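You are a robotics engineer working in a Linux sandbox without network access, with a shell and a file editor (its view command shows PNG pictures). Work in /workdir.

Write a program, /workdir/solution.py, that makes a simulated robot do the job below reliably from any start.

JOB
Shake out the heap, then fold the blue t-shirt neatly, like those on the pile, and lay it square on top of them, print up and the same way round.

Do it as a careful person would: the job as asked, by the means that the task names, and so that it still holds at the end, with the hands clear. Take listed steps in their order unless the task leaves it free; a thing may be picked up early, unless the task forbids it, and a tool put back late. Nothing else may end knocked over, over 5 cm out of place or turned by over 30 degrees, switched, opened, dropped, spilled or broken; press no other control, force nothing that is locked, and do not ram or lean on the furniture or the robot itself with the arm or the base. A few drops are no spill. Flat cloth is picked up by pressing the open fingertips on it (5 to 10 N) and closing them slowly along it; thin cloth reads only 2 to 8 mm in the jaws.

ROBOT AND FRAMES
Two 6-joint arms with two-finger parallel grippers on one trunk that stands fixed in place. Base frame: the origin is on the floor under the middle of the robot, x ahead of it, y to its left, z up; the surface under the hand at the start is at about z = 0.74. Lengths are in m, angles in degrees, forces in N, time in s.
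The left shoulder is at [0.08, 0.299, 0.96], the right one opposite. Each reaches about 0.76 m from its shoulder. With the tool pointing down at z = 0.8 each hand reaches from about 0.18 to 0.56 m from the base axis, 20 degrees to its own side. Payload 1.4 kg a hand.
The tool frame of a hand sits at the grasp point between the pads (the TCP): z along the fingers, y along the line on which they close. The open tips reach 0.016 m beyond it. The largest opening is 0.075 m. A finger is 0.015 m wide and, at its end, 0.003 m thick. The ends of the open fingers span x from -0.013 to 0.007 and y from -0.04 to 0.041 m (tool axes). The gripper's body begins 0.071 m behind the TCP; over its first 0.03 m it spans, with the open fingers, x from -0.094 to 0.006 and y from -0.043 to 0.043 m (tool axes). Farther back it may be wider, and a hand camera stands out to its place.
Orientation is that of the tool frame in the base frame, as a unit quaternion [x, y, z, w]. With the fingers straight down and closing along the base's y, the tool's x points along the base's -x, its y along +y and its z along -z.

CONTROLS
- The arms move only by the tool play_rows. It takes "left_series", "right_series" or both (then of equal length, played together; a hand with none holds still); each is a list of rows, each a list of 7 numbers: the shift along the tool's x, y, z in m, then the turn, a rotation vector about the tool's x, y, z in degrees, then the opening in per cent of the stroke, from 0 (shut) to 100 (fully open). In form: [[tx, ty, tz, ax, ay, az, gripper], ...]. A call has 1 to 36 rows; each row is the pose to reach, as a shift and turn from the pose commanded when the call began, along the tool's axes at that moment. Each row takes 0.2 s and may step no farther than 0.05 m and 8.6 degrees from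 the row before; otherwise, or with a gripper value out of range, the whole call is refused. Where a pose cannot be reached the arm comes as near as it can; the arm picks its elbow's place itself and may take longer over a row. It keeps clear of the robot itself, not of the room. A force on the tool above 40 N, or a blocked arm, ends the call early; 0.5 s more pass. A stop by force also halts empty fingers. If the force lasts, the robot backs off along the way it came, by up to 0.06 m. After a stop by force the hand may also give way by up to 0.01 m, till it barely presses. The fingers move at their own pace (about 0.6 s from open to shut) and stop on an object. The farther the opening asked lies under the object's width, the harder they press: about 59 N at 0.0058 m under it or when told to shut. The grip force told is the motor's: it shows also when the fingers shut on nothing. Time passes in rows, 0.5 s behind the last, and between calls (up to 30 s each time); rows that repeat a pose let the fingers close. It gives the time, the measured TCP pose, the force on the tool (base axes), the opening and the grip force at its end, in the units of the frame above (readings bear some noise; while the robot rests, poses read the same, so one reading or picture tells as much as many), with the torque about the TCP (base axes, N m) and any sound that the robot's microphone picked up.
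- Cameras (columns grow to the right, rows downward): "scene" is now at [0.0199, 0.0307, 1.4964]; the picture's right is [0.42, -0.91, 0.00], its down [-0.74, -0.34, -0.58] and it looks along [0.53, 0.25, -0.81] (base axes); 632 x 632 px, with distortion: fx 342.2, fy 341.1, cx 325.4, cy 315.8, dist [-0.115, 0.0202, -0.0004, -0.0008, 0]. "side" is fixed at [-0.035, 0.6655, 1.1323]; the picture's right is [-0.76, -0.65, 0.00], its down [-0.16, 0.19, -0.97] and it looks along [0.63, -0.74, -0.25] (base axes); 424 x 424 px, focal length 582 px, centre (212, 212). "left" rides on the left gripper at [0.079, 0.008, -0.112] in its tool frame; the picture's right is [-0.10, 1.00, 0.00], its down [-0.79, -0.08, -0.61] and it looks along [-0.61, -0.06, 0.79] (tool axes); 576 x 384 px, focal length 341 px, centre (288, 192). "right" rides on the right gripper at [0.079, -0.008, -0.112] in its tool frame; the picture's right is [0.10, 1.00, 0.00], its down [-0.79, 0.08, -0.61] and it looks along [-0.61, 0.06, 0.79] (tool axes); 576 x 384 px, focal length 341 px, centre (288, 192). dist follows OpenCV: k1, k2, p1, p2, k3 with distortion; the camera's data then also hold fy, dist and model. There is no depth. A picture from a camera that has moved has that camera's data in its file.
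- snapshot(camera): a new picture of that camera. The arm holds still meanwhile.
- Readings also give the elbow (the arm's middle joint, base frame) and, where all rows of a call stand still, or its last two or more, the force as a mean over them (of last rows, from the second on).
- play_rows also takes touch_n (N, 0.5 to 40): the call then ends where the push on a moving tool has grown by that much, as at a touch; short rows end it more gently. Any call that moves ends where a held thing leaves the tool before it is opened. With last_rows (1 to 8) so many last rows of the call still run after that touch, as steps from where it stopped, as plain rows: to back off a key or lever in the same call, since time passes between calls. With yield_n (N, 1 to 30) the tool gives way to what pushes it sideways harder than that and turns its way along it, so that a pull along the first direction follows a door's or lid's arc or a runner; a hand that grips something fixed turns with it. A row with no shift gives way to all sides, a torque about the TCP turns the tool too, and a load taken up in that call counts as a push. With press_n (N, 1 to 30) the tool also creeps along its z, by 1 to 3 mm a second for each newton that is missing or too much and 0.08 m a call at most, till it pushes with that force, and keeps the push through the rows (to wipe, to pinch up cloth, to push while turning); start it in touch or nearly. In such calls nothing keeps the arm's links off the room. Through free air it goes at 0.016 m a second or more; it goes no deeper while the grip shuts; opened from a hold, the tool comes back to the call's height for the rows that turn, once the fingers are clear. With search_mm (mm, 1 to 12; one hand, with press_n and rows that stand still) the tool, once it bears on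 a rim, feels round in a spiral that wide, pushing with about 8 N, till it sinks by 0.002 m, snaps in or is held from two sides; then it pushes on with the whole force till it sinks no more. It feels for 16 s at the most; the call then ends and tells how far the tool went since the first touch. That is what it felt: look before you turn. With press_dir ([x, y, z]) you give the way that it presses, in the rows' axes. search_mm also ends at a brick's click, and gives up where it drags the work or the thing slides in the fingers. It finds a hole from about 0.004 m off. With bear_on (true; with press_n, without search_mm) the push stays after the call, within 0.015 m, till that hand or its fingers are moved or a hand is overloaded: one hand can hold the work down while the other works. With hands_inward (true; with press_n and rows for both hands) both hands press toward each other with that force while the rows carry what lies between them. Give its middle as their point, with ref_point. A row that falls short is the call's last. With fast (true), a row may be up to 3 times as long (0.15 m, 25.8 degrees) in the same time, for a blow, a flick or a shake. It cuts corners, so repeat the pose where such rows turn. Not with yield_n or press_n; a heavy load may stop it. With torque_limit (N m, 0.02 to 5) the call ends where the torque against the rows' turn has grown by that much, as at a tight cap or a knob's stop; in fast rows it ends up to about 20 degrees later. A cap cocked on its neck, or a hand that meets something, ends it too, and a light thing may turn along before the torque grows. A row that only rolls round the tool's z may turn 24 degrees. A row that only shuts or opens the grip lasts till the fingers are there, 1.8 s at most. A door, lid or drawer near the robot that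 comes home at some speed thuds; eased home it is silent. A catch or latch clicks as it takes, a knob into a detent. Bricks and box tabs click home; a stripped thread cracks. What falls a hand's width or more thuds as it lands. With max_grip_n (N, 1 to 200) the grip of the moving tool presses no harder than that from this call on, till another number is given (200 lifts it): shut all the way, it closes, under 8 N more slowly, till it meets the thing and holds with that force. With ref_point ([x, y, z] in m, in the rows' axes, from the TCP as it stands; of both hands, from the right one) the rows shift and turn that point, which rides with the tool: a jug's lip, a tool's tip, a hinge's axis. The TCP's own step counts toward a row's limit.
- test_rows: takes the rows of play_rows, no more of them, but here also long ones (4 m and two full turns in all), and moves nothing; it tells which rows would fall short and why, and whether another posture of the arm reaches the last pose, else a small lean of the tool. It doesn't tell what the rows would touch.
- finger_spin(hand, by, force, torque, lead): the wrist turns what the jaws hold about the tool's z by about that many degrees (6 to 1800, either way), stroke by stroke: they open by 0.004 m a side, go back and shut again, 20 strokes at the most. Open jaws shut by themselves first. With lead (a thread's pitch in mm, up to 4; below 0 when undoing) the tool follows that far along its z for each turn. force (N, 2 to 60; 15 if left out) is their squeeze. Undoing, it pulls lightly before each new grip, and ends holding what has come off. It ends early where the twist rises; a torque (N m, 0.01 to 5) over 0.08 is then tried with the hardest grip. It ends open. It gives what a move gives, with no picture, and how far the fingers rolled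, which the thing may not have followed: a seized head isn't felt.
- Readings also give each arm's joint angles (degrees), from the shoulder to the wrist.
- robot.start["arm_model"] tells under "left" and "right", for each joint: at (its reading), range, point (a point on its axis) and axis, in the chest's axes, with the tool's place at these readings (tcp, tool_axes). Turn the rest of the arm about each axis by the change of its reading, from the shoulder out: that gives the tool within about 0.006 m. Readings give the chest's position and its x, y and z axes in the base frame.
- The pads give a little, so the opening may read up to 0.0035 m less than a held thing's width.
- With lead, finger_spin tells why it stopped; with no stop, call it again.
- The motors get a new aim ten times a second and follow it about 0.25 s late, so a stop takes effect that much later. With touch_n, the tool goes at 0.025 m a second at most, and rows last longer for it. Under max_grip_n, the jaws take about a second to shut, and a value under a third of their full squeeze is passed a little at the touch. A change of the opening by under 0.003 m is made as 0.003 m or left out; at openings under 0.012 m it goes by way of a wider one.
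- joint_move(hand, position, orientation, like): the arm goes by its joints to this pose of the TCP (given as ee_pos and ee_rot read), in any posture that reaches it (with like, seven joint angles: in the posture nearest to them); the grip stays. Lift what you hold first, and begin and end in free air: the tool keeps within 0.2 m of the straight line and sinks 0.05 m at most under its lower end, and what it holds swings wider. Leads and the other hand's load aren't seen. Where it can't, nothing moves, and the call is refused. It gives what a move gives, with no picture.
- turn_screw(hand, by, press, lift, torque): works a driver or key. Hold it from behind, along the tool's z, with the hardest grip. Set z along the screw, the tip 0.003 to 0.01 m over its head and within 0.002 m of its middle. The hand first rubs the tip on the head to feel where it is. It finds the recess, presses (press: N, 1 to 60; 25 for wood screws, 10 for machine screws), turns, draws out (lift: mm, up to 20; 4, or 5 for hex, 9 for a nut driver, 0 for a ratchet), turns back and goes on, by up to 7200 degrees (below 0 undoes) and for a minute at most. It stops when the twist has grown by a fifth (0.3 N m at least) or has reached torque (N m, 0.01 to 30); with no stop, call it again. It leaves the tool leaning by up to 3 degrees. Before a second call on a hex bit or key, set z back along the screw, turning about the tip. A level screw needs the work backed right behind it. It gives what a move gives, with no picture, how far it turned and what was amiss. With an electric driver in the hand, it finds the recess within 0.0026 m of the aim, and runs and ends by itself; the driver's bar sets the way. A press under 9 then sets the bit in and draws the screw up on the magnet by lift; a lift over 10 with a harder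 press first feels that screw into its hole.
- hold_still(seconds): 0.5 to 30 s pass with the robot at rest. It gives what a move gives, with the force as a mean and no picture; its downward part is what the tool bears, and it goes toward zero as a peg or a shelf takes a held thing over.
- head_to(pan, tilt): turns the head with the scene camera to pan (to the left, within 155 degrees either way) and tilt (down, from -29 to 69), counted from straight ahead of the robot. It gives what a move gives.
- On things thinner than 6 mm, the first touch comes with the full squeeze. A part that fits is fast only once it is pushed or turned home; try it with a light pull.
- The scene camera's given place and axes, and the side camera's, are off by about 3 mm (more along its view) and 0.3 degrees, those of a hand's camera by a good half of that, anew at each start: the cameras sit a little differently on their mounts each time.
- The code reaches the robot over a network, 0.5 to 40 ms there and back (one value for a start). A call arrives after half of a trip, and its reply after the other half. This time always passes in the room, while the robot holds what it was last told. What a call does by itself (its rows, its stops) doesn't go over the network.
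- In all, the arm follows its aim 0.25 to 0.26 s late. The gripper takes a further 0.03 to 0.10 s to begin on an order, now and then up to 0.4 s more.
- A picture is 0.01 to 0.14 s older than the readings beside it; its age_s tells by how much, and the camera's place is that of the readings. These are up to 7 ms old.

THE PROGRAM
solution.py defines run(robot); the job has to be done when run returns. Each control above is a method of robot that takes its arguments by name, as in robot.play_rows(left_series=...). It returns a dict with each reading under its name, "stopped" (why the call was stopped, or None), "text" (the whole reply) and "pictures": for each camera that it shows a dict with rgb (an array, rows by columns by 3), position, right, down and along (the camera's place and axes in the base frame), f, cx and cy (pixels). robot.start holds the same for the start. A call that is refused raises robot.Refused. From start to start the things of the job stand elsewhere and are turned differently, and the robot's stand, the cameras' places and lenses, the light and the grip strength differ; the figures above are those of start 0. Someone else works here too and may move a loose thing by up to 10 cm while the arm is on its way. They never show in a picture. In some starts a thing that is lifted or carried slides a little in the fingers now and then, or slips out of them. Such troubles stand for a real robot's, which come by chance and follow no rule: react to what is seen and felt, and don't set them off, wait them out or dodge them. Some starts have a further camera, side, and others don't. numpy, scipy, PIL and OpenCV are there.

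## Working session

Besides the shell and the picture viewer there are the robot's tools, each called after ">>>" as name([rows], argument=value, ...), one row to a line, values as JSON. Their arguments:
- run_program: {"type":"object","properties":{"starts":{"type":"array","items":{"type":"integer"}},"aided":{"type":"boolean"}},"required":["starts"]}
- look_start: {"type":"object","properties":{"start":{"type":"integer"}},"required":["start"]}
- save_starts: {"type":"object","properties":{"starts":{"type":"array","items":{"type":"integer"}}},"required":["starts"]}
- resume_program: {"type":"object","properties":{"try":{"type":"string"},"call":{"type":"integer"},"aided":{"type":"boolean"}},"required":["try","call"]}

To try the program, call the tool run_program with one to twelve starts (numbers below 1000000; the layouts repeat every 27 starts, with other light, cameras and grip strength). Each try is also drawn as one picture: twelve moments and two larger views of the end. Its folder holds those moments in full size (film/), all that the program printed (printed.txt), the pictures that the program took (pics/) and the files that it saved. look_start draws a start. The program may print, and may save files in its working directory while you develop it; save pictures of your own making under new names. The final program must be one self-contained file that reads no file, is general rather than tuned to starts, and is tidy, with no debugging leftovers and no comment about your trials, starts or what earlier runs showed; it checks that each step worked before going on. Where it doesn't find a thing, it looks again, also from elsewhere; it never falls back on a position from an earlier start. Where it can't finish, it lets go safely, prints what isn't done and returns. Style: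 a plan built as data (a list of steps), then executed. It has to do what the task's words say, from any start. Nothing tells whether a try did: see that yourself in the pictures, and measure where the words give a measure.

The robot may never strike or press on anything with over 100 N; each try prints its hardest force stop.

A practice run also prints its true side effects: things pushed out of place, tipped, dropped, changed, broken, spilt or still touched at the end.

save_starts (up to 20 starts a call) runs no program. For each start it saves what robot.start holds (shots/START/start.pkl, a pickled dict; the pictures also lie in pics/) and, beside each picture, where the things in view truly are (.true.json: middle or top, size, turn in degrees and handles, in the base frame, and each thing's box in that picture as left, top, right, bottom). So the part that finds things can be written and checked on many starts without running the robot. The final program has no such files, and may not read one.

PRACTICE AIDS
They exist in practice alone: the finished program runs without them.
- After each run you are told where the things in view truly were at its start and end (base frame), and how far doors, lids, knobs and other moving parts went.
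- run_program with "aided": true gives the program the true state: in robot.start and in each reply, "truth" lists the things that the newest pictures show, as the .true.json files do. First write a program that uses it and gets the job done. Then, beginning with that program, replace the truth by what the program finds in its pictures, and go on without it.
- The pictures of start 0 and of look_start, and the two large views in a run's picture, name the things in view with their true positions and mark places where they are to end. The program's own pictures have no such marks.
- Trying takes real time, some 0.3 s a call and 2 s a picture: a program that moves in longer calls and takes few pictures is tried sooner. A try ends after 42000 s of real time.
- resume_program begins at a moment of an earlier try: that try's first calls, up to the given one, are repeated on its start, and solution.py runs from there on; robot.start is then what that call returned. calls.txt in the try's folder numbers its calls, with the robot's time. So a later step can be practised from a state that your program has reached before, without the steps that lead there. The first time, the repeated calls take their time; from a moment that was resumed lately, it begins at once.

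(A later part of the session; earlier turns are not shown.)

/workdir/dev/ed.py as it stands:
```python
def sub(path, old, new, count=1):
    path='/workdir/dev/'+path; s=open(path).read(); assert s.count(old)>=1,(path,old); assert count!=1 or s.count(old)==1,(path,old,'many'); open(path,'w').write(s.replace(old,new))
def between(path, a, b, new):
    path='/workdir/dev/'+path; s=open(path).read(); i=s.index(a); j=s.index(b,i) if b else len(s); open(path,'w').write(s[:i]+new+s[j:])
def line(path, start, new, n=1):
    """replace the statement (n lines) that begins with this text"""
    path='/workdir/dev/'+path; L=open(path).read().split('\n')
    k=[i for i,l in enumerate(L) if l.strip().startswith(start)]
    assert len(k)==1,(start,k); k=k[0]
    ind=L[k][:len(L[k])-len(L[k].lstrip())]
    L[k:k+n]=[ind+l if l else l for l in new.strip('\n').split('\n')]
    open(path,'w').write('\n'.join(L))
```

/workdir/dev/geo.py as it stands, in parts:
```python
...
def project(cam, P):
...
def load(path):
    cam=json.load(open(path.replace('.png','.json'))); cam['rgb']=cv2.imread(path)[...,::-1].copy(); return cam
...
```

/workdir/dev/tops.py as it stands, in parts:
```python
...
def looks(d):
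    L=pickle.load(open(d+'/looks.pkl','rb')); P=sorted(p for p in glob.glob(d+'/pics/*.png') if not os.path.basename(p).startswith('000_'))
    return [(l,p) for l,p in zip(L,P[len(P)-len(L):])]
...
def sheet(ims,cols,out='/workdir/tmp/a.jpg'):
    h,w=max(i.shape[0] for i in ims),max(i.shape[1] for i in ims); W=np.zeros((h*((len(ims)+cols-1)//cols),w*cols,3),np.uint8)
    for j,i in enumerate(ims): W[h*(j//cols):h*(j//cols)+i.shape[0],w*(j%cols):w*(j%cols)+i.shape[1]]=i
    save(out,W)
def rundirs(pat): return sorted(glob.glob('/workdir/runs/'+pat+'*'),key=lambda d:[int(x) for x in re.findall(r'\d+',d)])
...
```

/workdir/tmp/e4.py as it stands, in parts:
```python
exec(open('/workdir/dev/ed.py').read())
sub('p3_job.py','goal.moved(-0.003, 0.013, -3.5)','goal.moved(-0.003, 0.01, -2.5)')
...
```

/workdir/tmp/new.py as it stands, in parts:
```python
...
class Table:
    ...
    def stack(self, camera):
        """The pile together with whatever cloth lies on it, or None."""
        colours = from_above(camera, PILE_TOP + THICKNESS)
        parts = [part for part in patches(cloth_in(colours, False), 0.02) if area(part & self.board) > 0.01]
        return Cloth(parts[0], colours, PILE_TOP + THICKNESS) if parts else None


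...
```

>>> run_program(starts=[297,299,300,301,302,305,306,308,310,312,320,322], aided=false)

```text
start 297: the program ran to its end; ended at 370 s after 197 calls; force stops 0; side effects: none; picture: runs/059_start297/film.png
truly, at the start (base frame, m): blue t-shirt middle [0.52, 0.261, 0.775], its own corners (two of the hem, then the upper outer ends) [[0.525, 0.342, 0.742], [0.543, 0.266, 0.741], [0.422, 0.244, 0.741], [0.593, 0.322, 0.743]], the middle of its top edge [0.467, 0.17, 0.741], 17% lying open; folded blue t-shirt middle [0.491, -0.302, 0.783], turned -86.0 degrees; folded blue t-shirt middle [0.485, -0.297, 0.762], turned -89.0 degrees; shirt board middle [0.481, -0.301, 0.746], turned -87.0 degrees
truly, at the end (base frame, m): blue t-shirt middle [0.484, -0.302, 0.809], its own corners (two of the hem, then the upper outer ends) [[0.582, -0.277, 0.799], [0.582, -0.329, 0.804], [0.464, -0.311, 0.798], [0.529, -0.345, 0.824]], the middle of its top edge [0.596, -0.294, 0.796], 26% lying open; folded blue t-shirt middle [0.491, -0.302, 0.783], turned -86.0 degrees; folded blue t-shirt middle [0.485, -0.297, 0.762], turned -89.0 degrees; shirt board middle [0.481, -0.301, 0.746], turned -87.0 degrees
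0 s: find the pile and the shirt
3 s: shake out the heap
25 s: spread the shirt
62 s: spread the shirt
80 s: spread the shirt
98 s: spread the shirt
116 s: spread the shirt
137 s: spread the shirt
172 s: spread the shirt
190 s: swing it out flat
214 s: turn it on its back
231 s: fold its far side in
252 s: fold its near side in
274 s: draw it closer
284 s: fold it in half
309 s: turn it round
324 s: lay it on the pile
The shirt lies folded on the pile.

start 299: the program ran to its end; ended at 282 s after 156 calls; force stops 1, the hardest at 40 N; side effects: none; picture: runs/059_start299/film.png
truly, at the start (base frame, m): blue t-shirt middle [0.448, 0.26, 0.777], its own corners (two of the hem, then the upper outer ends) [[0.38, 0.248, 0.742], [0.425, 0.278, 0.742], [0.559, 0.27, 0.741], [0.434, 0.197, 0.745]], the middle of its top edge [0.482, 0.253, 0.797], 16% lying open; folded blue t-shirt middle [0.433, -0.323, 0.783], turned -113.0 degrees; folded blue t-shirt middle [0.429, -0.315, 0.762], turned -116.0 degrees; shirt board middle [0.424, -0.318, 0.746], turned -114.0 degrees
truly, at the end (base frame, m): blue t-shirt middle [0.428, -0.314, 0.808], its own corners (two of the hem, then the upper outer ends) [[0.529, -0.289, 0.795], [0.502, -0.378, 0.804], [0.444, -0.326, 0.805], [0.437, -0.365, 0.816]], the middle of its top edge [0.528, -0.377, 0.795], 27% lying open; folded blue t-shirt middle [0.433, -0.323, 0.783], turned -113.0 degrees; folded blue t-shirt middle [0.429, -0.315, 0.762], turned -116.0 degrees; shirt board middle [0.424, -0.318, 0.746], turned -114.0 degrees
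0 s: find the pile and the shirt
4 s: shake out the heap
22 s: spread the shirt
60 s: spread the shirt
99 s: spread the shirt
117 s: swing it out flat
135 s: fold its far side in
156 s: fold its near side in
177 s: draw it closer
187 s: fold it in half
217 s: turn it round
233 s: lay it on the pile
Could not lay it on the pile: stopped in row 5 (right hand): the force on the tool passed its limit at 40 N (the readings are from after the stop); the commanded pose is now the measured one.
250 s: lay it on the pile
The shirt lies folded on the pile.

start 300: the program ran to its end; ended at 252 s after 139 calls; force stops 0; side effects: none; picture: runs/059_start300/film.png
truly, at the start (base frame, m): blue t-shirt middle [0.498, 0.26, 0.777], its own corners (two of the hem, then the upper outer ends) [[0.43, 0.248, 0.742], [0.475, 0.277, 0.742], [0.609, 0.27, 0.741], [0.484, 0.197, 0.745]], the middle of its top edge [0.532, 0.253, 0.797], 16% lying open; folded blue t-shirt middle [0.489, -0.269, 0.783], turned -79.0 degrees; folded blue t-shirt middle [0.482, -0.264, 0.762], turned -81.0 degrees; shirt board middle [0.478, -0.269, 0.746], turned -80.0 degrees
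truly, at the end (base frame, m): blue t-shirt middle [0.49, -0.267, 0.806], its own corners (two of the hem, then the upper outer ends) [[0.574, -0.196, 0.798], [0.592, -0.273, 0.806], [0.485, -0.266, 0.798], [0.522, -0.301, 0.81]], the middle of its top edge [0.612, -0.258, 0.79], 29% lying open
0 s: find the pile and the shirt
3 s: shake out the heap
21 s: spread the shirt
55 s: spread the shirt
73 s: swing it out flat
95 s: turn it on its back
116 s: fold its far side in
137 s: fold its near side in
159 s: draw it closer
169 s: fold it in half
196 s: turn it round
216 s: lay it on the pile
The shirt lies folded on the pile.

start 301: the program ran to its end; ended at 212 s after 116 calls; force stops 0; side effects: none; picture: runs/059_start301/film.png
truly, at the start (base frame, m): blue t-shirt middle [0.47, 0.261, 0.775], its own corners (two of the hem, then the upper outer ends) [[0.475, 0.342, 0.742], [0.493, 0.266, 0.741], [0.372, 0.244, 0.741], [0.543, 0.322, 0.743]], the middle of its top edge [0.417, 0.17, 0.741], 17% lying open; folded blue t-shirt middle [0.392, -0.326, 0.783], turned -91.0 degrees; folded blue t-shirt middle [0.386, -0.32, 0.762], turned -93.0 degrees; shirt board middle [0.381, -0.324, 0.746], turned -92.0 degrees
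truly, at the end (base frame, m): blue t-shirt middle [0.381, -0.324, 0.807], its own corners (two of the hem, then the upper outer ends) [[0.51, -0.255, 0.801], [0.476, -0.359, 0.808], [0.345, -0.416, 0.811], [0.378, -0.348, 0.812]], the middle of its top edge [0.497, -0.314, 0.795], 27% lying open; folded blue t-shirt middle [0.394, -0.323, 0.783], turned -90.0 degrees; folded blue t-shirt middle [0.387, -0.317, 0.762], turned -93.0 degrees; shirt board middle [0.381, -0.324, 0.746], turned -92.0 degrees
0 s: find the pile and the shirt
3 s: shake out the heap
25 s: spread the shirt
62 s: swing it out flat
84 s: fold its far side in
104 s: fold its near side in
120 s: draw it closer
134 s: fold it in half
159 s: turn it round
180 s: lay it on the pile
The shirt lies folded on the pile.

start 302: the program ran to its end; ended at 544 s after 269 calls; force stops 0; side effects: none; picture: runs/059_start302/film.png
truly, at the start (base frame, m): blue t-shirt middle [0.47, 0.261, 0.775], its own corners (two of the hem, then the upper outer ends) [[0.475, 0.341, 0.742], [0.493, 0.266, 0.741], [0.372, 0.244, 0.741], [0.543, 0.322, 0.743]], the middle of its top edge [0.417, 0.17, 0.741], 17% lying open; folded blue t-shirt middle [0.4, -0.281, 0.783], turned -92.0 degrees; folded blue t-shirt middle [0.394, -0.275, 0.762], turned -94.0 degrees; shirt board middle [0.389, -0.279, 0.746], turned -93.0 degrees
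truly, at the end (base frame, m): blue t-shirt middle [0.391, -0.281, 0.809], its own corners (two of the hem, then the upper outer ends) [[0.496, -0.233, 0.795], [0.486, -0.339, 0.808], [0.367, -0.368, 0.803], [0.354, -0.281, 0.798]], the middle of its top edge [0.51, -0.267, 0.795], 28% lying open; folded blue t-shirt middle [0.4, -0.281, 0.783], turned -92.0 degrees; folded blue t-shirt middle [0.394, -0.275, 0.762], turned -94.0 degrees; shirt board middle [0.389, -0.279, 0.746], turned -93.0 degrees
0 s: find the pile and the shirt
3 s: shake out the heap
25 s: spread the shirt
62 s: spread the shirt
108 s: spread the shirt
149 s: spread the shirt
166 s: swing it out flat
188 s: fold its far side in
209 s: fold its near side in
226 s: draw it closer
245 s: fold it in half
269 s: spread the shirt
304 s: spread the shirt
341 s: spread the shirt
359 s: swing it out flat
381 s: turn it on its back
405 s: fold its far side in
423 s: fold its near side in
444 s: draw it closer
457 s: fold it in half
488 s: turn it round
508 s: lay it on the pile
The shirt lies folded on the pile.

start 305: the program ran to its end; ended at 260 s after 139 calls; force stops 0; side effects: none; picture: runs/059_start305/film.png
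truly, at the start (base frame, m): blue t-shirt middle [0.383, 0.284, 0.777], its own corners (two of the hem, then the upper outer ends) [[0.423, 0.341, 0.742], [0.412, 0.288, 0.742], [0.312, 0.199, 0.741], [0.348, 0.339, 0.745]], the middle of its top edge [0.355, 0.265, 0.797], 17% lying open
truly, at the end (base frame, m): blue t-shirt middle [0.701, -0.126, 0.808], its own corners (two of the hem, then the upper outer ends) [[0.748, -0.019, 0.797], [0.822, -0.104, 0.818], [0.669, -0.164, 0.802], [0.65, -0.106, 0.81]], the middle of its top edge [0.803, -0.069, 0.8], 28% lying open
0 s: find the pile and the shirt
3 s: shake out the heap
25 s: spread the shirt
62 s: spread the shirt
79 s: swing it out flat
98 s: fold its far side in
125 s: fold its near side in
146 s: draw it closer
157 s: fold it in half
184 s: turn it round
200 s: lay it on the pile
The shirt lies folded on the pile.

start 306: the program ran to its end; ended at 794 s after 416 calls; force stops 0; side effects: none; picture: runs/059_start306/film.png
truly, at the start (base frame, m): blue t-shirt middle [0.472, 0.28, 0.777], its own corners (two of the hem, then the upper outer ends) [[0.54, 0.292, 0.742], [0.496, 0.262, 0.742], [0.361, 0.27, 0.741], [0.486, 0.343, 0.745]], the middle of its top edge [0.438, 0.286, 0.797], 17% lying open; folded blue t-shirt middle [0.408, -0.285, 0.783], turned -98.0 degrees; folded blue t-shirt middle [0.403, -0.278, 0.762], turned -101.0 degrees; shirt board middle [0.398, -0.282, 0.746], turned -100.0 degrees
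truly, at the end (base frame, m): blue t-shirt middle [0.408, -0.281, 0.809], its own corners (two of the hem, then the upper outer ends) [[0.514, -0.247, 0.795], [0.485, -0.325, 0.806], [0.392, -0.343, 0.812], [0.385, -0.263, 0.8]], the middle of its top edge [0.52, -0.305, 0.796], 28% lying open; folded blue t-shirt middle [0.409, -0.285, 0.783], turned -99.0 degrees; folded blue t-shirt middle [0.403, -0.278, 0.762], turned -101.0 degrees; shirt board middle [0.398, -0.282, 0.746], turned -100.0 degrees
0 s: find the pile and the shirt
3 s: shake out the heap
21 s: spread the shirt
58 s: spread the shirt
76 s: swing it out flat
97 s: spread the shirt
114 s: spread the shirt
153 s: spread the shirt
175 s: swing it out flat
193 s: turn it on its back
215 s: fold its far side in
237 s: fold its near side in
258 s: fold it in half
283 s: spread the shirt
321 s: spread the shirt
360 s: spread the shirt
398 s: spread the shirt
417 s: swing it out flat
436 s: fold its far side in
457 s: fold its near side in
474 s: spread the shirt
515 s: spread the shirt
552 s: spread the shirt
585 s: spread the shirt
607 s: swing it out flat
625 s: turn it on its back
648 s: swing it out flat
666 s: fold its far side in
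684 s: fold its near side in
701 s: draw it closer
714 s: fold it in half
739 s: turn it round
756 s: lay it on the pile
The shirt lies folded on the pile.

start 308: the program ran to its end; ended at 288 s after 145 calls; force stops 0; side effects: none; picture: runs/059_start308/film.png
truly, at the start (base frame, m): blue t-shirt middle [0.448, 0.31, 0.777], its own corners (two of the hem, then the upper outer ends) [[0.38, 0.298, 0.742], [0.425, 0.328, 0.742], [0.559, 0.32, 0.741], [0.434, 0.247, 0.745]], the middle of its top edge [0.482, 0.303, 0.797], 16% lying open; folded blue t-shirt middle [0.44, -0.289, 0.783], turned -81.0 degrees; folded blue t-shirt middle [0.433, -0.285, 0.762], turned -84.0 degrees; shirt board middle [0.429, -0.29, 0.746], turned -83.0 degrees
truly, at the end (base frame, m): blue t-shirt middle [0.433, -0.288, 0.807], its own corners (two of the hem, then the upper outer ends) [[0.545, -0.22, 0.8], [0.54, -0.305, 0.808], [0.388, -0.324, 0.799], [0.429, -0.293, 0.809]], the middle of its top edge [0.554, -0.281, 0.795], 28% lying open; folded blue t-shirt middle [0.44, -0.288, 0.783], turned -81.0 degrees; folded blue t-shirt middle [0.433, -0.283, 0.762], turned -84.0 degrees; shirt board middle [0.429, -0.29, 0.746], turned -83.0 degrees
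0 s: find the pile and the shirt
3 s: shake out the heap
25 s: spread the shirt
66 s: spread the shirt
101 s: swing it out flat
118 s: swing it out flat
140 s: fold its far side in
170 s: fold its near side in
196 s: draw it closer
206 s: fold it in half
231 s: turn it round
252 s: lay it on the pile
The shirt lies folded on the pile.

start 310: the program ran to its end; ended at 299 s after 159 calls; force stops 0; side effects: none; picture: runs/059_start310/film.png
truly, at the start (base frame, m): blue t-shirt middle [0.383, 0.284, 0.777], its own corners (two of the hem, then the upper outer ends) [[0.423, 0.341, 0.742], [0.412, 0.288, 0.742], [0.312, 0.199, 0.741], [0.348, 0.339, 0.745]], the middle of its top edge [0.355, 0.265, 0.797], 17% lying open
truly, at the end (base frame, m): blue t-shirt middle [0.721, -0.148, 0.807], its own corners (two of the hem, then the upper outer ends) [[0.753, -0.022, 0.795], [0.795, -0.104, 0.808], [0.718, -0.181, 0.805], [0.74, -0.153, 0.818]], the middle of its top edge [0.816, -0.078, 0.801], 27% lying open
0 s: find the pile and the shirt
4 s: shake out the heap
26 s: spread the shirt
60 s: spread the shirt
81 s: swing it out flat
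99 s: swing it out flat
117 s: swing it out flat
134 s: fold its far side in
158 s: fold its near side in
180 s: draw it closer
190 s: fold it in half
217 s: turn it round
233 s: lay it on the pile
The shirt lies folded on the pile.

start 312: the program ran to its end; ended at 785 s after 396 calls; force stops 0; side effects: none; picture: runs/059_start312/film.png
truly, at the start (base frame, m): blue t-shirt middle [0.383, 0.284, 0.777], its own corners (two of the hem, then the upper outer ends) [[0.423, 0.341, 0.742], [0.412, 0.288, 0.742], [0.312, 0.199, 0.741], [0.348, 0.339, 0.745]], the middle of its top edge [0.355, 0.265, 0.797], 17% lying open; folded blue t-shirt middle [0.723, -0.145, 0.762], turned -34.0 degrees; shirt board middle [0.724, -0.151, 0.746], turned -33.0 degrees; folded blue t-shirt middle [0.73, -0.143, 0.783], turned -31.0 degrees
truly, at the end (base frame, m): blue t-shirt middle [0.723, -0.143, 0.807], its own corners (two of the hem, then the upper outer ends) [[0.767, -0.026, 0.8], [0.792, -0.076, 0.807], [0.736, -0.152, 0.798], [0.705, -0.169, 0.801]], the middle of its top edge [0.771, -0.035, 0.803], 28% lying open
0 s: find the pile and the shirt
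3 s: shake out the heap
25 s: spread the shirt
57 s: spread the shirt
80 s: swing it out flat
102 s: swing it out flat
124 s: swing it out flat
141 s: swing it out flat
167 s: spread the shirt
200 s: spread the shirt
233 s: spread the shirt
251 s: swing it out flat
274 s: turn it on its back
298 s: fold its far side in
317 s: fold its near side in
338 s: draw it closer
352 s: fold it in half
383 s: turn it round
403 s: lay it on the pile
473 s: bring the shirt in front of the robot
488 s: shake out the heap
504 s: spread the shirt
545 s: spread the shirt
568 s: swing it out flat
586 s: swing it out flat
612 s: fold its far side in
632 s: fold its near side in
650 s: draw it closer
660 s: fold it in half
688 s: turn it round
708 s: lay it on the pile
The shirt lies folded on the pile.

start 320: the program ran to its end; ended at 254 s after 137 calls; force stops 0; side effects: none; picture: runs/059_start320/film.png
truly, at the start (base frame, m): blue t-shirt middle [0.383, 0.284, 0.777], its own corners (two of the hem, then the upper outer ends) [[0.423, 0.341, 0.742], [0.412, 0.288, 0.742], [0.312, 0.199, 0.741], [0.348, 0.339, 0.745]], the middle of its top edge [0.355, 0.265, 0.797], 17% lying open
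truly, at the end (base frame, m): blue t-shirt middle [0.717, -0.095, 0.807], its own corners (two of the hem, then the upper outer ends) [[0.765, 0.005, 0.8], [0.818, -0.07, 0.807], [0.72, -0.112, 0.799], [0.749, -0.107, 0.816]], the middle of its top edge [0.817, -0.024, 0.795], 27% lying open
0 s: find the pile and the shirt
3 s: shake out the heap
26 s: spread the shirt
64 s: spread the shirt
80 s: swing it out flat
98 s: fold its far side in
119 s: fold its near side in
141 s: draw it closer
151 s: fold it in half
177 s: turn it round
192 s: lay it on the pile
The shirt lies folded on the pile.

start 322: the program ran to its end; ended at 272 s after 142 calls; force stops 0; side effects: none; picture: runs/059_start322/film.png
truly, at the start (base frame, m): blue t-shirt middle [0.383, 0.284, 0.777], its own corners (two of the hem, then the upper outer ends) [[0.423, 0.341, 0.742], [0.412, 0.288, 0.742], [0.312, 0.199, 0.741], [0.348, 0.339, 0.745]], the middle of its top edge [0.355, 0.265, 0.797], 17% lying open
truly, at the end (base frame, m): blue t-shirt middle [0.699, -0.121, 0.808], its own corners (two of the hem, then the upper outer ends) [[0.7, -0.036, 0.796], [0.773, -0.085, 0.805], [0.707, -0.095, 0.798], [0.718, -0.14, 0.816]], the middle of its top edge [0.756, -0.033, 0.796], 27% lying open
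0 s: find the pile and the shirt
4 s: shake out the heap
25 s: spread the shirt
59 s: spread the shirt
81 s: swing it out flat
103 s: fold its far side in
126 s: fold its near side in
149 s: draw it closer
163 s: fold it in half
189 s: turn it round
210 s: lay it on the pile
The shirt lies folded on the pile.
```

```bash
cd /workdir && cmp solution.py keep/solution_059.py && ls runs | grep 059 && ls runs/059_start297 runs/059_start297/film && ls runs/059_start297/pics | tail -6 && cat dev/lab.py | head -60
```

```text
059_start297
059_start299
059_start300
059_start301
059_start302
059_start305
059_start306
059_start308
059_start310
059_start312
059_start320
059_start322
runs/059_start297:
calls.txt
film
film.png
pics
printed.txt
solution.py

runs/059_start297/film:
00_0s.png
01_32s.png
02_62s.png
03_88s.png
04_116s.png
05_154s.png
06_172s.png
07_214s.png
08_273s.png
09_309s.png
10_343s.png
11_370s.png
204_scene.json
204_scene.png
212_scene.json
212_scene.png
221_scene.json
221_scene.png
import sys,time; sys.path.insert(0,'/workdir/dev')
from tops import looks,sheet,rundirs,glob,pickle,os,re
import geo
def load(p):
    cam=geo.load(p); return {a:(np.array(b) if isinstance(b,list) else b) for a,b in cam.items()}
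exec(''.join(open('/workdir/dev/'+f).read() for f in ('p0_head.py','p1_arm.py','p2_see.py')))
def log(*a): LAST[:]=a
LAST=[]
np.set_printoptions(precision=3,suppress=True,linewidth=200)
class Canvas:
    def __init__(s,cam,xr=(0.14,0.86),yr=(-0.22,0.62),res=0.0026,z=0.744,text=''):
        s.im=geo.top(cam,xr=xr,yr=yr,res=res,grid=False,z=z); s.xr,s.yr,s.res=xr,yr,res; s.row=14
        if text: s.text(text)
    def px(s,q): q=np.asarray(q); return np.stack([(s.yr[1]-q[...,1])/s.res,(s.xr[1]-q[...,0])/s.res],-1).round().astype(np.int32)
    def line(s,Q,c,closed=False): cv2.polylines(s.im,[s.px(Q)],closed,c,1,cv2.LINE_AA)
    def dot(s,q,c,r=3): cv2.circle(s.im,tuple(map(int,s.px(np.asarray(q)[:2]))),r,c,-1)
    def text(s,t,c=(255,255,0)): cv2.putText(s.im,t,(3,s.row),0,0.45,c,1,cv2.LINE_AA); s.row+=15
    def truth(s,l):
        t=[t for t in (l['truth'] or []) if t['name']=='blue t-shirt']
        if t:
            for q,c in zip(t[0]['own_corners']+[t[0]['neck']],[(255,0,0),(255,128,0),(0,255,255),(255,255,255),(255,0,255)]): s.dot(q,c)
```

View /workdir/runs/059_start297/film.png

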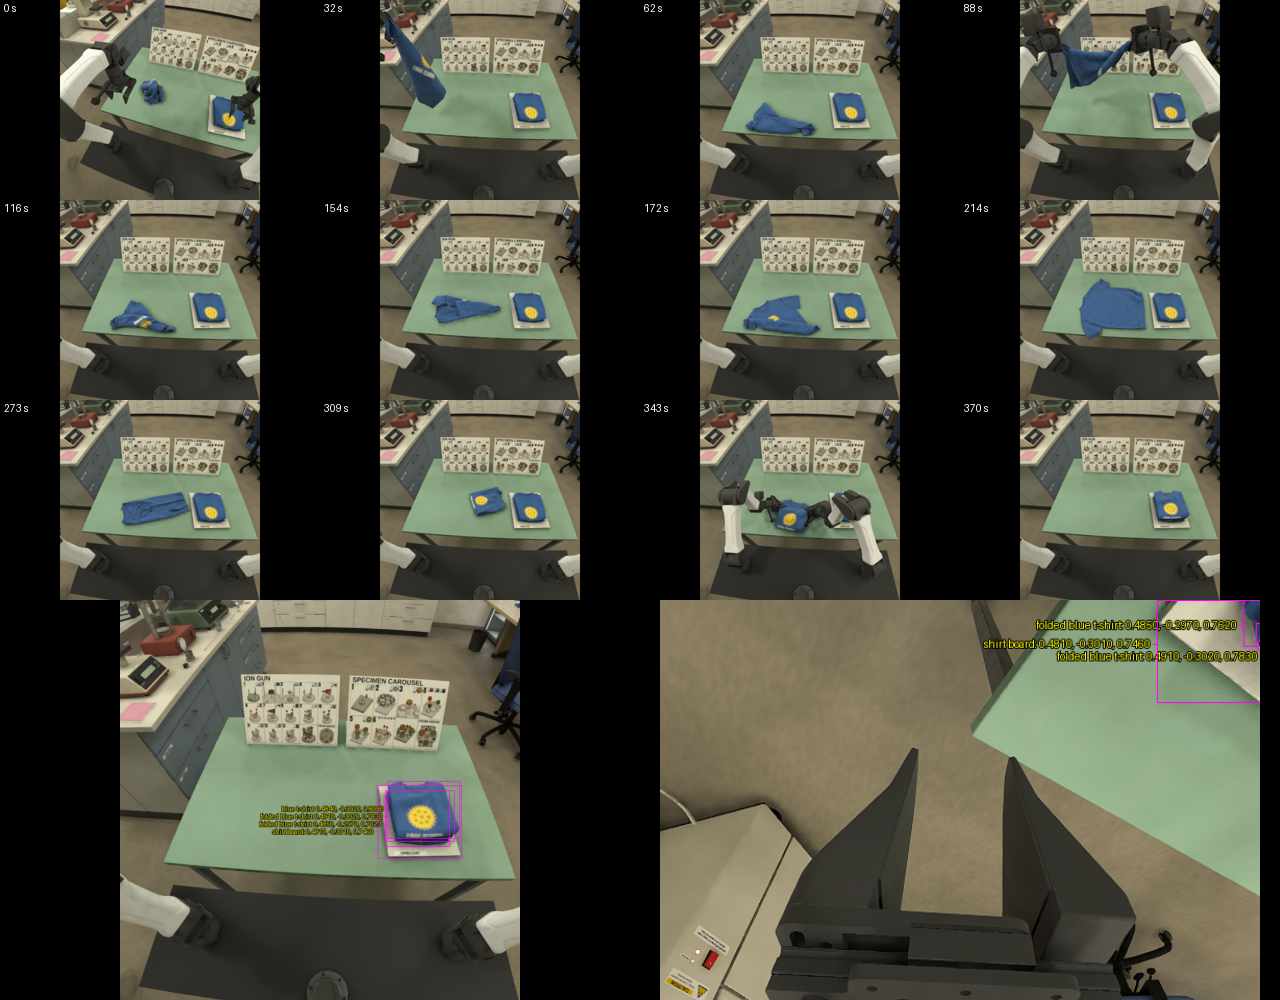

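```bash
cd /workdir && cat dev/judge.py && grep -n "def sheet" -A12 dev/tops.py && grep -n "def top" -A16 dev/geo.py && ls runs/059_start305/pics | tail -4 && ls shots | tr '\n' ' '
```

```text
"""judge.py RUN: true corners of the shirt in the true pile's frame (mm), and packet sizes"""
import sys,pickle,numpy as np,math
sys.path.insert(0,'/workdir/dev')
from tops import rundirs
np.set_printoptions(linewidth=200)
for pat in sys.argv[1:]:
  for d in rundirs(pat):
    L=pickle.load(open(d+'/looks.pkl','rb')); pile=None; out=[]
    for l in L:
        T=l['truth'] or []
        p=[t for t in T if t['name'].startswith('folded') and t['centre'][2]>0.775]
        if p: pile=p[0]
        s=[t for t in T if t['name']=='blue t-shirt']
        if not s or 'corners' not in s[0] or l['tag'] not in('packet','final','placed held','smoothed'): continue
        s=s[0]; c=np.array(s['corners'])[:,:2]; sides=np.linalg.norm(c-np.roll(c,1,0),axis=1)
        if l['tag']=='packet': line=f"packet sides {(sides*1000).round().astype(int)} high {1000*(s['top_z']-0.74):.0f}"
        else:
            a=math.radians((pile['yaw']+90+90)%180-90); R=np.array([[math.cos(a),-math.sin(a)],[math.sin(a),math.cos(a)]])
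            own=lambda q:((np.array(q)[...,:2]-pile['centre'][:2])@R*1000).round().astype(int)
            line=f"{l['tag']} corners {sorted(own(c).tolist(),key=lambda q:(q[0]>0,q[1]))} neck {own(s['neck'])} hem {own(s['own_corners'][:2]).tolist()} high {1000*(s['top_z']-0.793):.0f} mean {1000*(s['centre'][2]-0.793):.0f}"
        if not out or out[-1]!=line: out.append(line)
    if out: print(d.split('/')[-1]); print('\n'.join('   '+o for o in out))
15:def sheet(ims,cols,out='/workdir/tmp/a.jpg'):
16-    h,w=max(i.shape[0] for i in ims),max(i.shape[1] for i in ims); W=np.zeros((h*((len(ims)+cols-1)//cols),w*cols,3),np.uint8)
17-    for j,i in enumerate(ims): W[h*(j//cols):h*(j//cols)+i.shape[0],w*(j%cols):w*(j%cols)+i.shape[1]]=i
18-    save(out,W)
19-def rundirs(pat): return sorted(glob.glob('/workdir/runs/'+pat+'*'),key=lambda d:[int(x) for x in re.findall(r'\d+',d)])
20-if __name__=='__main__':
21-    res=float(sys.argv[4]) if len(sys.argv)>4 else 0.0028
22-    ims=[tile(d,l,p,res) for d in rundirs(sys.argv[1]) for l,p in looks(d) if re.fullmatch(sys.argv[2],l['tag']) and 'scene' in p]
23-    sheet(ims,int(sys.argv[3]))
13:def top(cam,z=0.74,xr=(0.1,1.2),yr=(-0.8,0.9),res=0.002,grid=True):
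14-    xs=np.arange(xr[1],xr[0],-res); ys=np.arange(yr[1],yr[0],-res)
15-    X,Y=np.meshgrid(xs,ys,indexing='ij')
16-    uv=project(cam,np.stack([X,Y,np.full_like(X,z)],-1)).astype(np.float32)
17-    im=cv2.remap(cam['rgb'],uv[...,0],uv[...,1],cv2.INTER_CUBIC)
18-    if grid:
19-        for x in np.arange(np.ceil(xr[0]*10)/10,xr[1],0.1):
20-            r=int(round((xr[1]-x)/res)); cv2.putText(im,f'{x:.1f}',(0,r),0,0.4,(255,0,0))
21-            for y in np.arange(np.ceil(yr[0]*10)/10,yr[1],0.1):
22-                c=int(round((yr[1]-y)/res)); cv2.circle(im,(c,r),1,(255,0,0),-1)
23-        for y in np.arange(np.ceil(yr[0]*10)/10,yr[1],0.1):
24-            c=int(round((yr[1]-y)/res)); cv2.putText(im,f'{y:.1f}',(c-10,12),0,0.4,(255,0,0))
25-    return im
26-def load(path):
27-    cam=json.load(open(path.replace('.png','.json'))); cam['rgb']=cv2.imread(path)[...,::-1].copy(); return cam
28-def save(path,im): cv2.imwrite(path,im[...,::-1])
138_scene.json
138_scene.png
161_scene.json
161_scene.png
0 1 10 11 12 13 14 15 16 17 18 19 2 20 21 22 23 24 25 26 3 4 5 6 7 8 9 
```

```bash
cd /workdir && cat > dev/ends.py <<'EOF'
"""ends.py RUN: the last scene picture of each try from above, in the true pile's frame (collar up)"""
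import sys,pickle,glob,os,math,numpy as np,cv2
sys.path.insert(0,'/workdir/dev')
import geo
from tops import rundirs,sheet
def true_pile(layout):
    for d in rundirs('0')[::-1]:
        if int(d.split('start')[-1].split('_')[0])%27==layout and os.path.exists(d+'/looks.pkl'):
            for l in pickle.load(open(d+'/looks.pkl','rb'))[:3]:
                p=[t for t in l.get('truth') or [] if t['name'].startswith('folded') and t['centre'][2]>0.775]
                if p and l['r']['time']<20: return np.array(p[0]['centre'][:2]),(p[0]['yaw']+180)%180-90
def view(cam,c,a,z,res=0.001,half=0.19):
    u=np.arange(half,-half,-res); U,V=np.meshgrid(u,u,indexing='ij'); a=math.radians(a)
    P=np.stack([c[0]+U*math.cos(a)-V*math.sin(a),c[1]+U*math.sin(a)+V*math.cos(a),np.full_like(U,z)],-1)
    uv=geo.project(cam,P).astype(np.float32); return cv2.remap(cam['rgb'],uv[...,0],uv[...,1],cv2.INTER_CUBIC)
if __name__=='__main__':
    ims=[]
    for d in rundirs(sys.argv[1]):
        st=int(d.split('start')[-1]); c,a=true_pile(st%27); print(st,st%27,c.round(3),round(a))
        cam=geo.load(sorted(glob.glob(d+'/pics/*_scene.png'))[-1]); im=view(cam,c,a,0.815)
        for m,col in((0,(0,255,0)),(25,(255,0,0)),(-25,(255,128,0))): cv2.rectangle(im,(190-107-m,190-122-m),(190+107+m,190+122+m),col,1)
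        cv2.putText(im,str(st),(4,18),0,0.6,(255,255,0),2); ims.append(im)
    sheet(ims,4)
EOF
python3 dev/ends.py 059
```

```text
Traceback (most recent call last):
  File "/workdir/dev/ends.py", line 19, in <module>
    st=int(d.split('start')[-1]); c,a=true_pile(st%27); print(st,st%27,c.round(3),round(a))
                                      ~~~~~~~~~^^^^^^^
  File "/workdir/dev/ends.py", line 11, in true_pile
    if p and l['r']['time']<20: return np.array(p[0]['centre'][:2]),(p[0]['yaw']+180)%180-90
             ~~~~~~^^^^^^^^
KeyError: 'time'
```

```bash
cd /workdir && sed -i "s/if p and l\['r'\]\['time'\]<20:/if p:/" dev/ends.py && python3 dev/ends.py 059
```

```text
297 0 [ 0.491 -0.302] 4
299 2 [ 0.433 -0.323] -23Traceback (most recent call last):
  File "/workdir/dev/ends.py", line 19, in <module>
    st=int(d.split('start')[-1]); c,a=true_pile(st%27); print(st,st%27,c.round(3),round(a))
                                  ^^^
TypeError: cannot unpack non-iterable NoneType object
```

```bash
cd /workdir && python3 - <<'EOF'
exec(open('/workdir/dev/ed.py').read())
sub('ends.py','''def true_pile(layout):
''','''TOLD={0:(0.491,-0.302,4),2:(0.433,-0.323,-23),3:(0.489,-0.269,11),4:(0.394,-0.323,0),5:(0.4,-0.281,-2),9:(0.409,-0.285,-9),11:(0.44,-0.288,9),15:(0.73,-0.143,59)}
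def true_pile(layout):
    if layout in TOLD: return np.array(TOLD[layout][:2]),TOLD[layout][2]
''')
EOF
python3 dev/ends.py 059
```

```text
297 0 [ 0.491 -0.302] 4
299 2 [ 0.433 -0.323] -23
300 3 [ 0.489 -0.269] 11
301 4 [ 0.394 -0.323] 0
302 5 [ 0.4   -0.281] -2
305 8 [ 0.711 -0.129] 33
306 9 [ 0.409 -0.285] -9
308 11 [ 0.44  -0.288] 9
310 13 [ 0.719 -0.136] 46
312 15 [ 0.73  -0.143] 59
320 23 [ 0.723 -0.091] 37
322 25 [ 0.706 -0.126] 53
```

View /workdir/tmp/a.jpg

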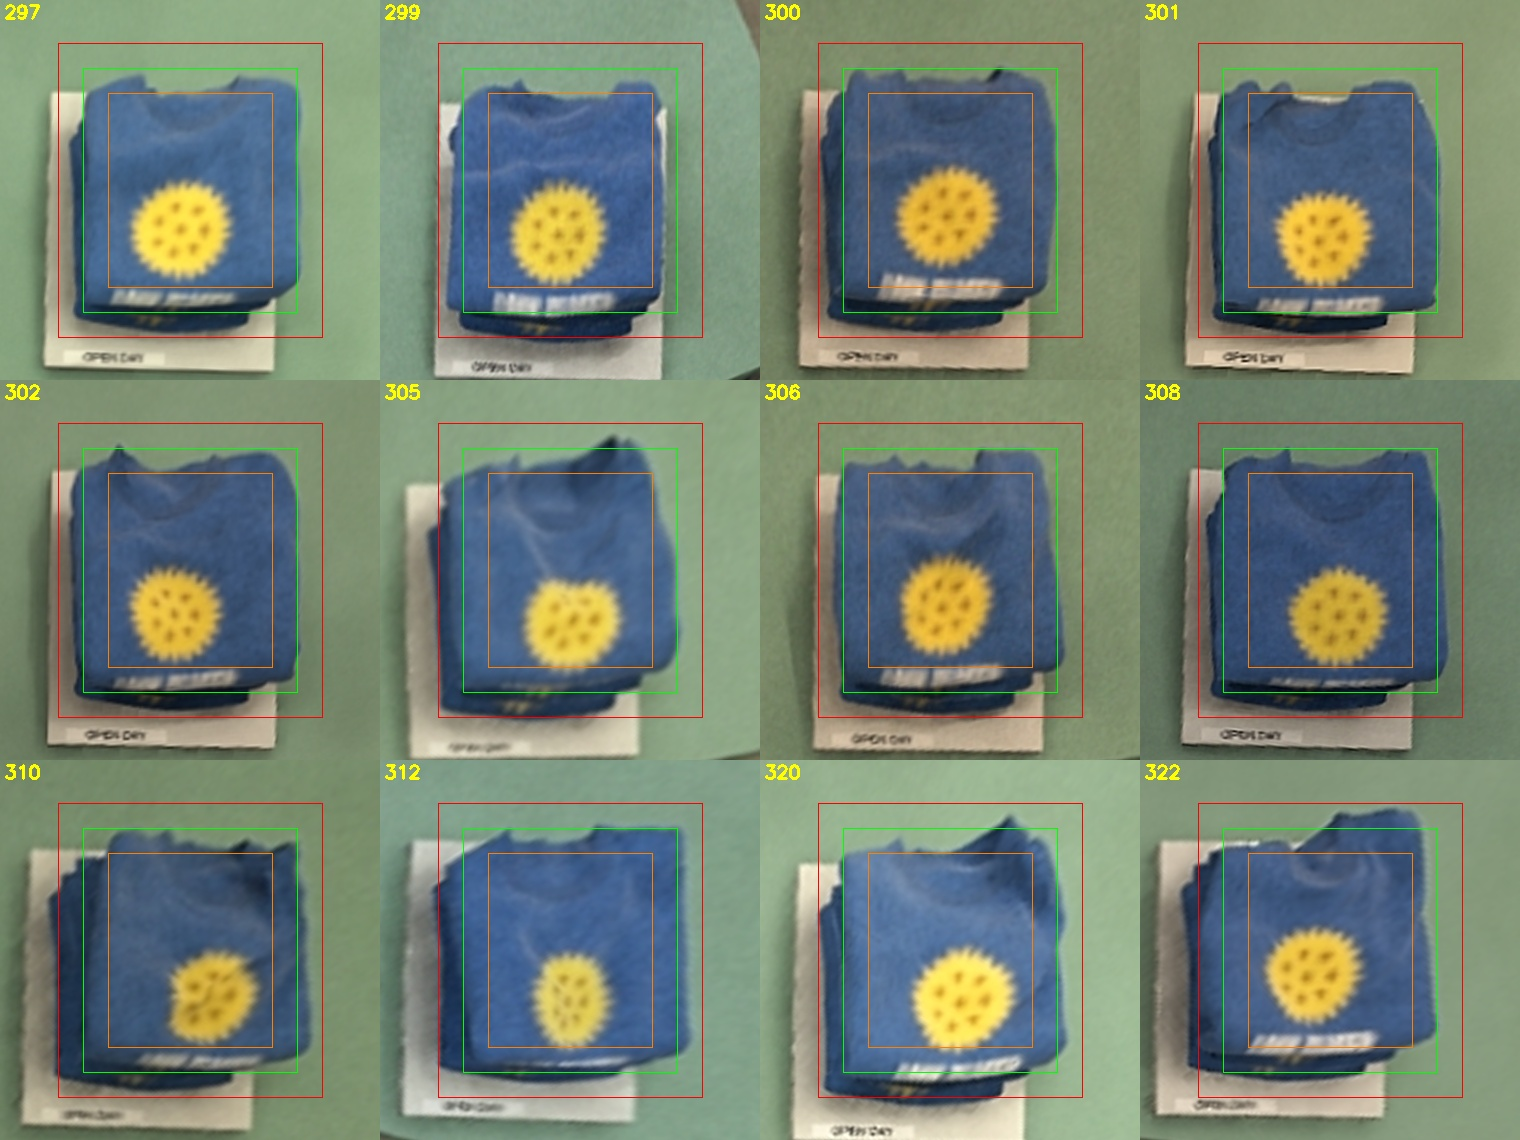

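```bash
cd /workdir && python3 dev/judge.py 047 048 049 05 2>/dev/null | grep -B0 "start\|final" | cut -c1-170 | awk '/start/{n=$0;next}{print n,$0}' | sed 's/ final corners//; s/_start/ /' | sed 's/hem \[.*\]\] //' ; ls runs | sed -n '/^048/,/^058/p' | tr '\n' ' '
```

```text
047 243 --
047 243    [[-96, -117], [-118, 98], [107, -89], [85, 112]] neck [104  27] high 38 mean 15
047 245 --
047 245    [[-107, -103], [-121, 111], [98, -85], [90, 108]] neck [102  19] high 42 mean 16
047 246 --
047 246    [[-92, -119], [-118, 92], [116, -92], [101, 97]] neck [118   8] high 41 mean 15
047 248 --
047 248    [[-67, 313], [-51, 516], [137, 276], [172, 469]] neck [157 397] high -8 mean -40
047 248 --
047 248    [[-84, -114], [-116, 97], [101, -95], [88, 114]] neck [112  26] high 43 mean 16
047 251 --
047 251    [[-118, -107], [-115, 97], [121, -89], [104, 77]] neck [113 -16] high 35 mean 14
047 252 --
047 252    [[-120, 312], [-128, 509], [84, 318], [96, 505]] neck [ 87 438] high -14 mean -39
047 252 --
047 252    [[-91, -108], [-115, 94], [107, -85], [93, 97]] neck [94 20] high 47 mean 18
047 254 --
047 254    [[-98, -110], [-104, 103], [106, -98], [95, 118]] neck [116  15] high 40 mean 16
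047 256 --
047 256    [[-120, 438], [11, 264], [171, 378], [42, 559]] neck [103 307] high -17 mean -39
047 256    [[-120, 436], [12, 264], [171, 381], [39, 562]] neck [104 309] high -16 mean -39
047 256 --
047 256    [[-120, -86], [-98, 117], [77, -115], [120, 81]] neck [117 -22] high 49 mean 14
047 258 --
047 258    [[-29, 411], [86, 207], [241, 295], [149, 494]] neck [157 238] high -10 mean -39
047 258 --
047 258    [[-131, -103], [-102, 100], [103, -97], [99, 80]] neck [104 -22] high 40 mean 14
047 260 --
047 260    [[-121, -97], [-117, 109], [107, -75], [94, 108]] neck [102  -1] high 44 mean 15
047 263 --
047 263    [[-106, 296], [-63, 485], [109, 245], [145, 442]] neck [138 344] high -12 mean -40
047 263    [[-110, 299], [-71, 489], [106, 252], [138, 450]] neck [133 351] high -12 mean -40
047 263 --
047 263    [[-93, -111], [-117, 94], [118, -79], [80, 118]] neck [108  17] high 44 mean 16
047 268 --
047 268    [[-5, 178], [-97, 381], [178, 252], [76, 463]] neck [ 83 200] high -18 mean -40
047 268 --
047 268    [[-110, -108], [-107, 109], [102, -97], [103, 80]] neck [112 -11] high 39 mean 14
048 258 --
048 258    [[-125, -115], [-124, 85], [85, -119], [83, 104]] neck [97  0] high 40 mean 14
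049 258 --
049 258    [[-121, -119], [-128, 84], [88, -113], [80, 109]] neck [100   1] high 37 mean 13
050 256 --
050 256    [[-118, -93], [-99, 111], [115, -86], [114, 99]] neck [120  -1] high 39 mean 14
051 258 --
051 258    [[-23, -187], [-156, -81], [-93, 98], [81, 86]] neck [ 78 -24] high 47 mean 11
052 258    [[-28, 413], [82, 207], [245, 294], [151, 492]] neck [154 237] high -10 mean -40
048_start258 049_start258 050_start256 051_start258 052_start258 053_start258 054_start258 055_start258 056_start258 057_start256 058_start271 
```

```bash
cd /workdir && python3 - <<'EOF'
import sys,glob,numpy as np,cv2
sys.path.insert(0,'dev')
import geo
from ends import true_pile
from tops import sheet
ims=[]
for st in (305,310,312,320,322):
    c,a=true_pile(st%27); P=sorted(glob.glob(f'runs/059_start{st}/pics/*_scene.png'))
    print(st,[p.split('/')[-1][:3] for p in P[-6:]])
    for p in P[-2:]:
        cam=geo.load(p); u,v=geo.project(cam,np.array([*c,0.81])).round().astype(int)
        im=cv2.resize(cam['rgb'][v-55:v+55,u-75:u+75],None,fx=2.6,fy=2.6,interpolation=cv2.INTER_CUBIC); cv2.putText(im,f"{st} {p.split('/')[-1][:3]}",(4,18),0,0.6,(255,255,0),2); ims.append(im)
sheet(ims,4)
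EOF
```

```text
305 ['105', '114', '124', '130', '138', '161']
310 ['128', '137', '148', '156', '164', '186']
312 ['365', '374', '380', '389', '398', '418']
320 ['103', '112', '122', '128', '136', '159']
322 ['105', '114', '125', '132', '142', '164']
```

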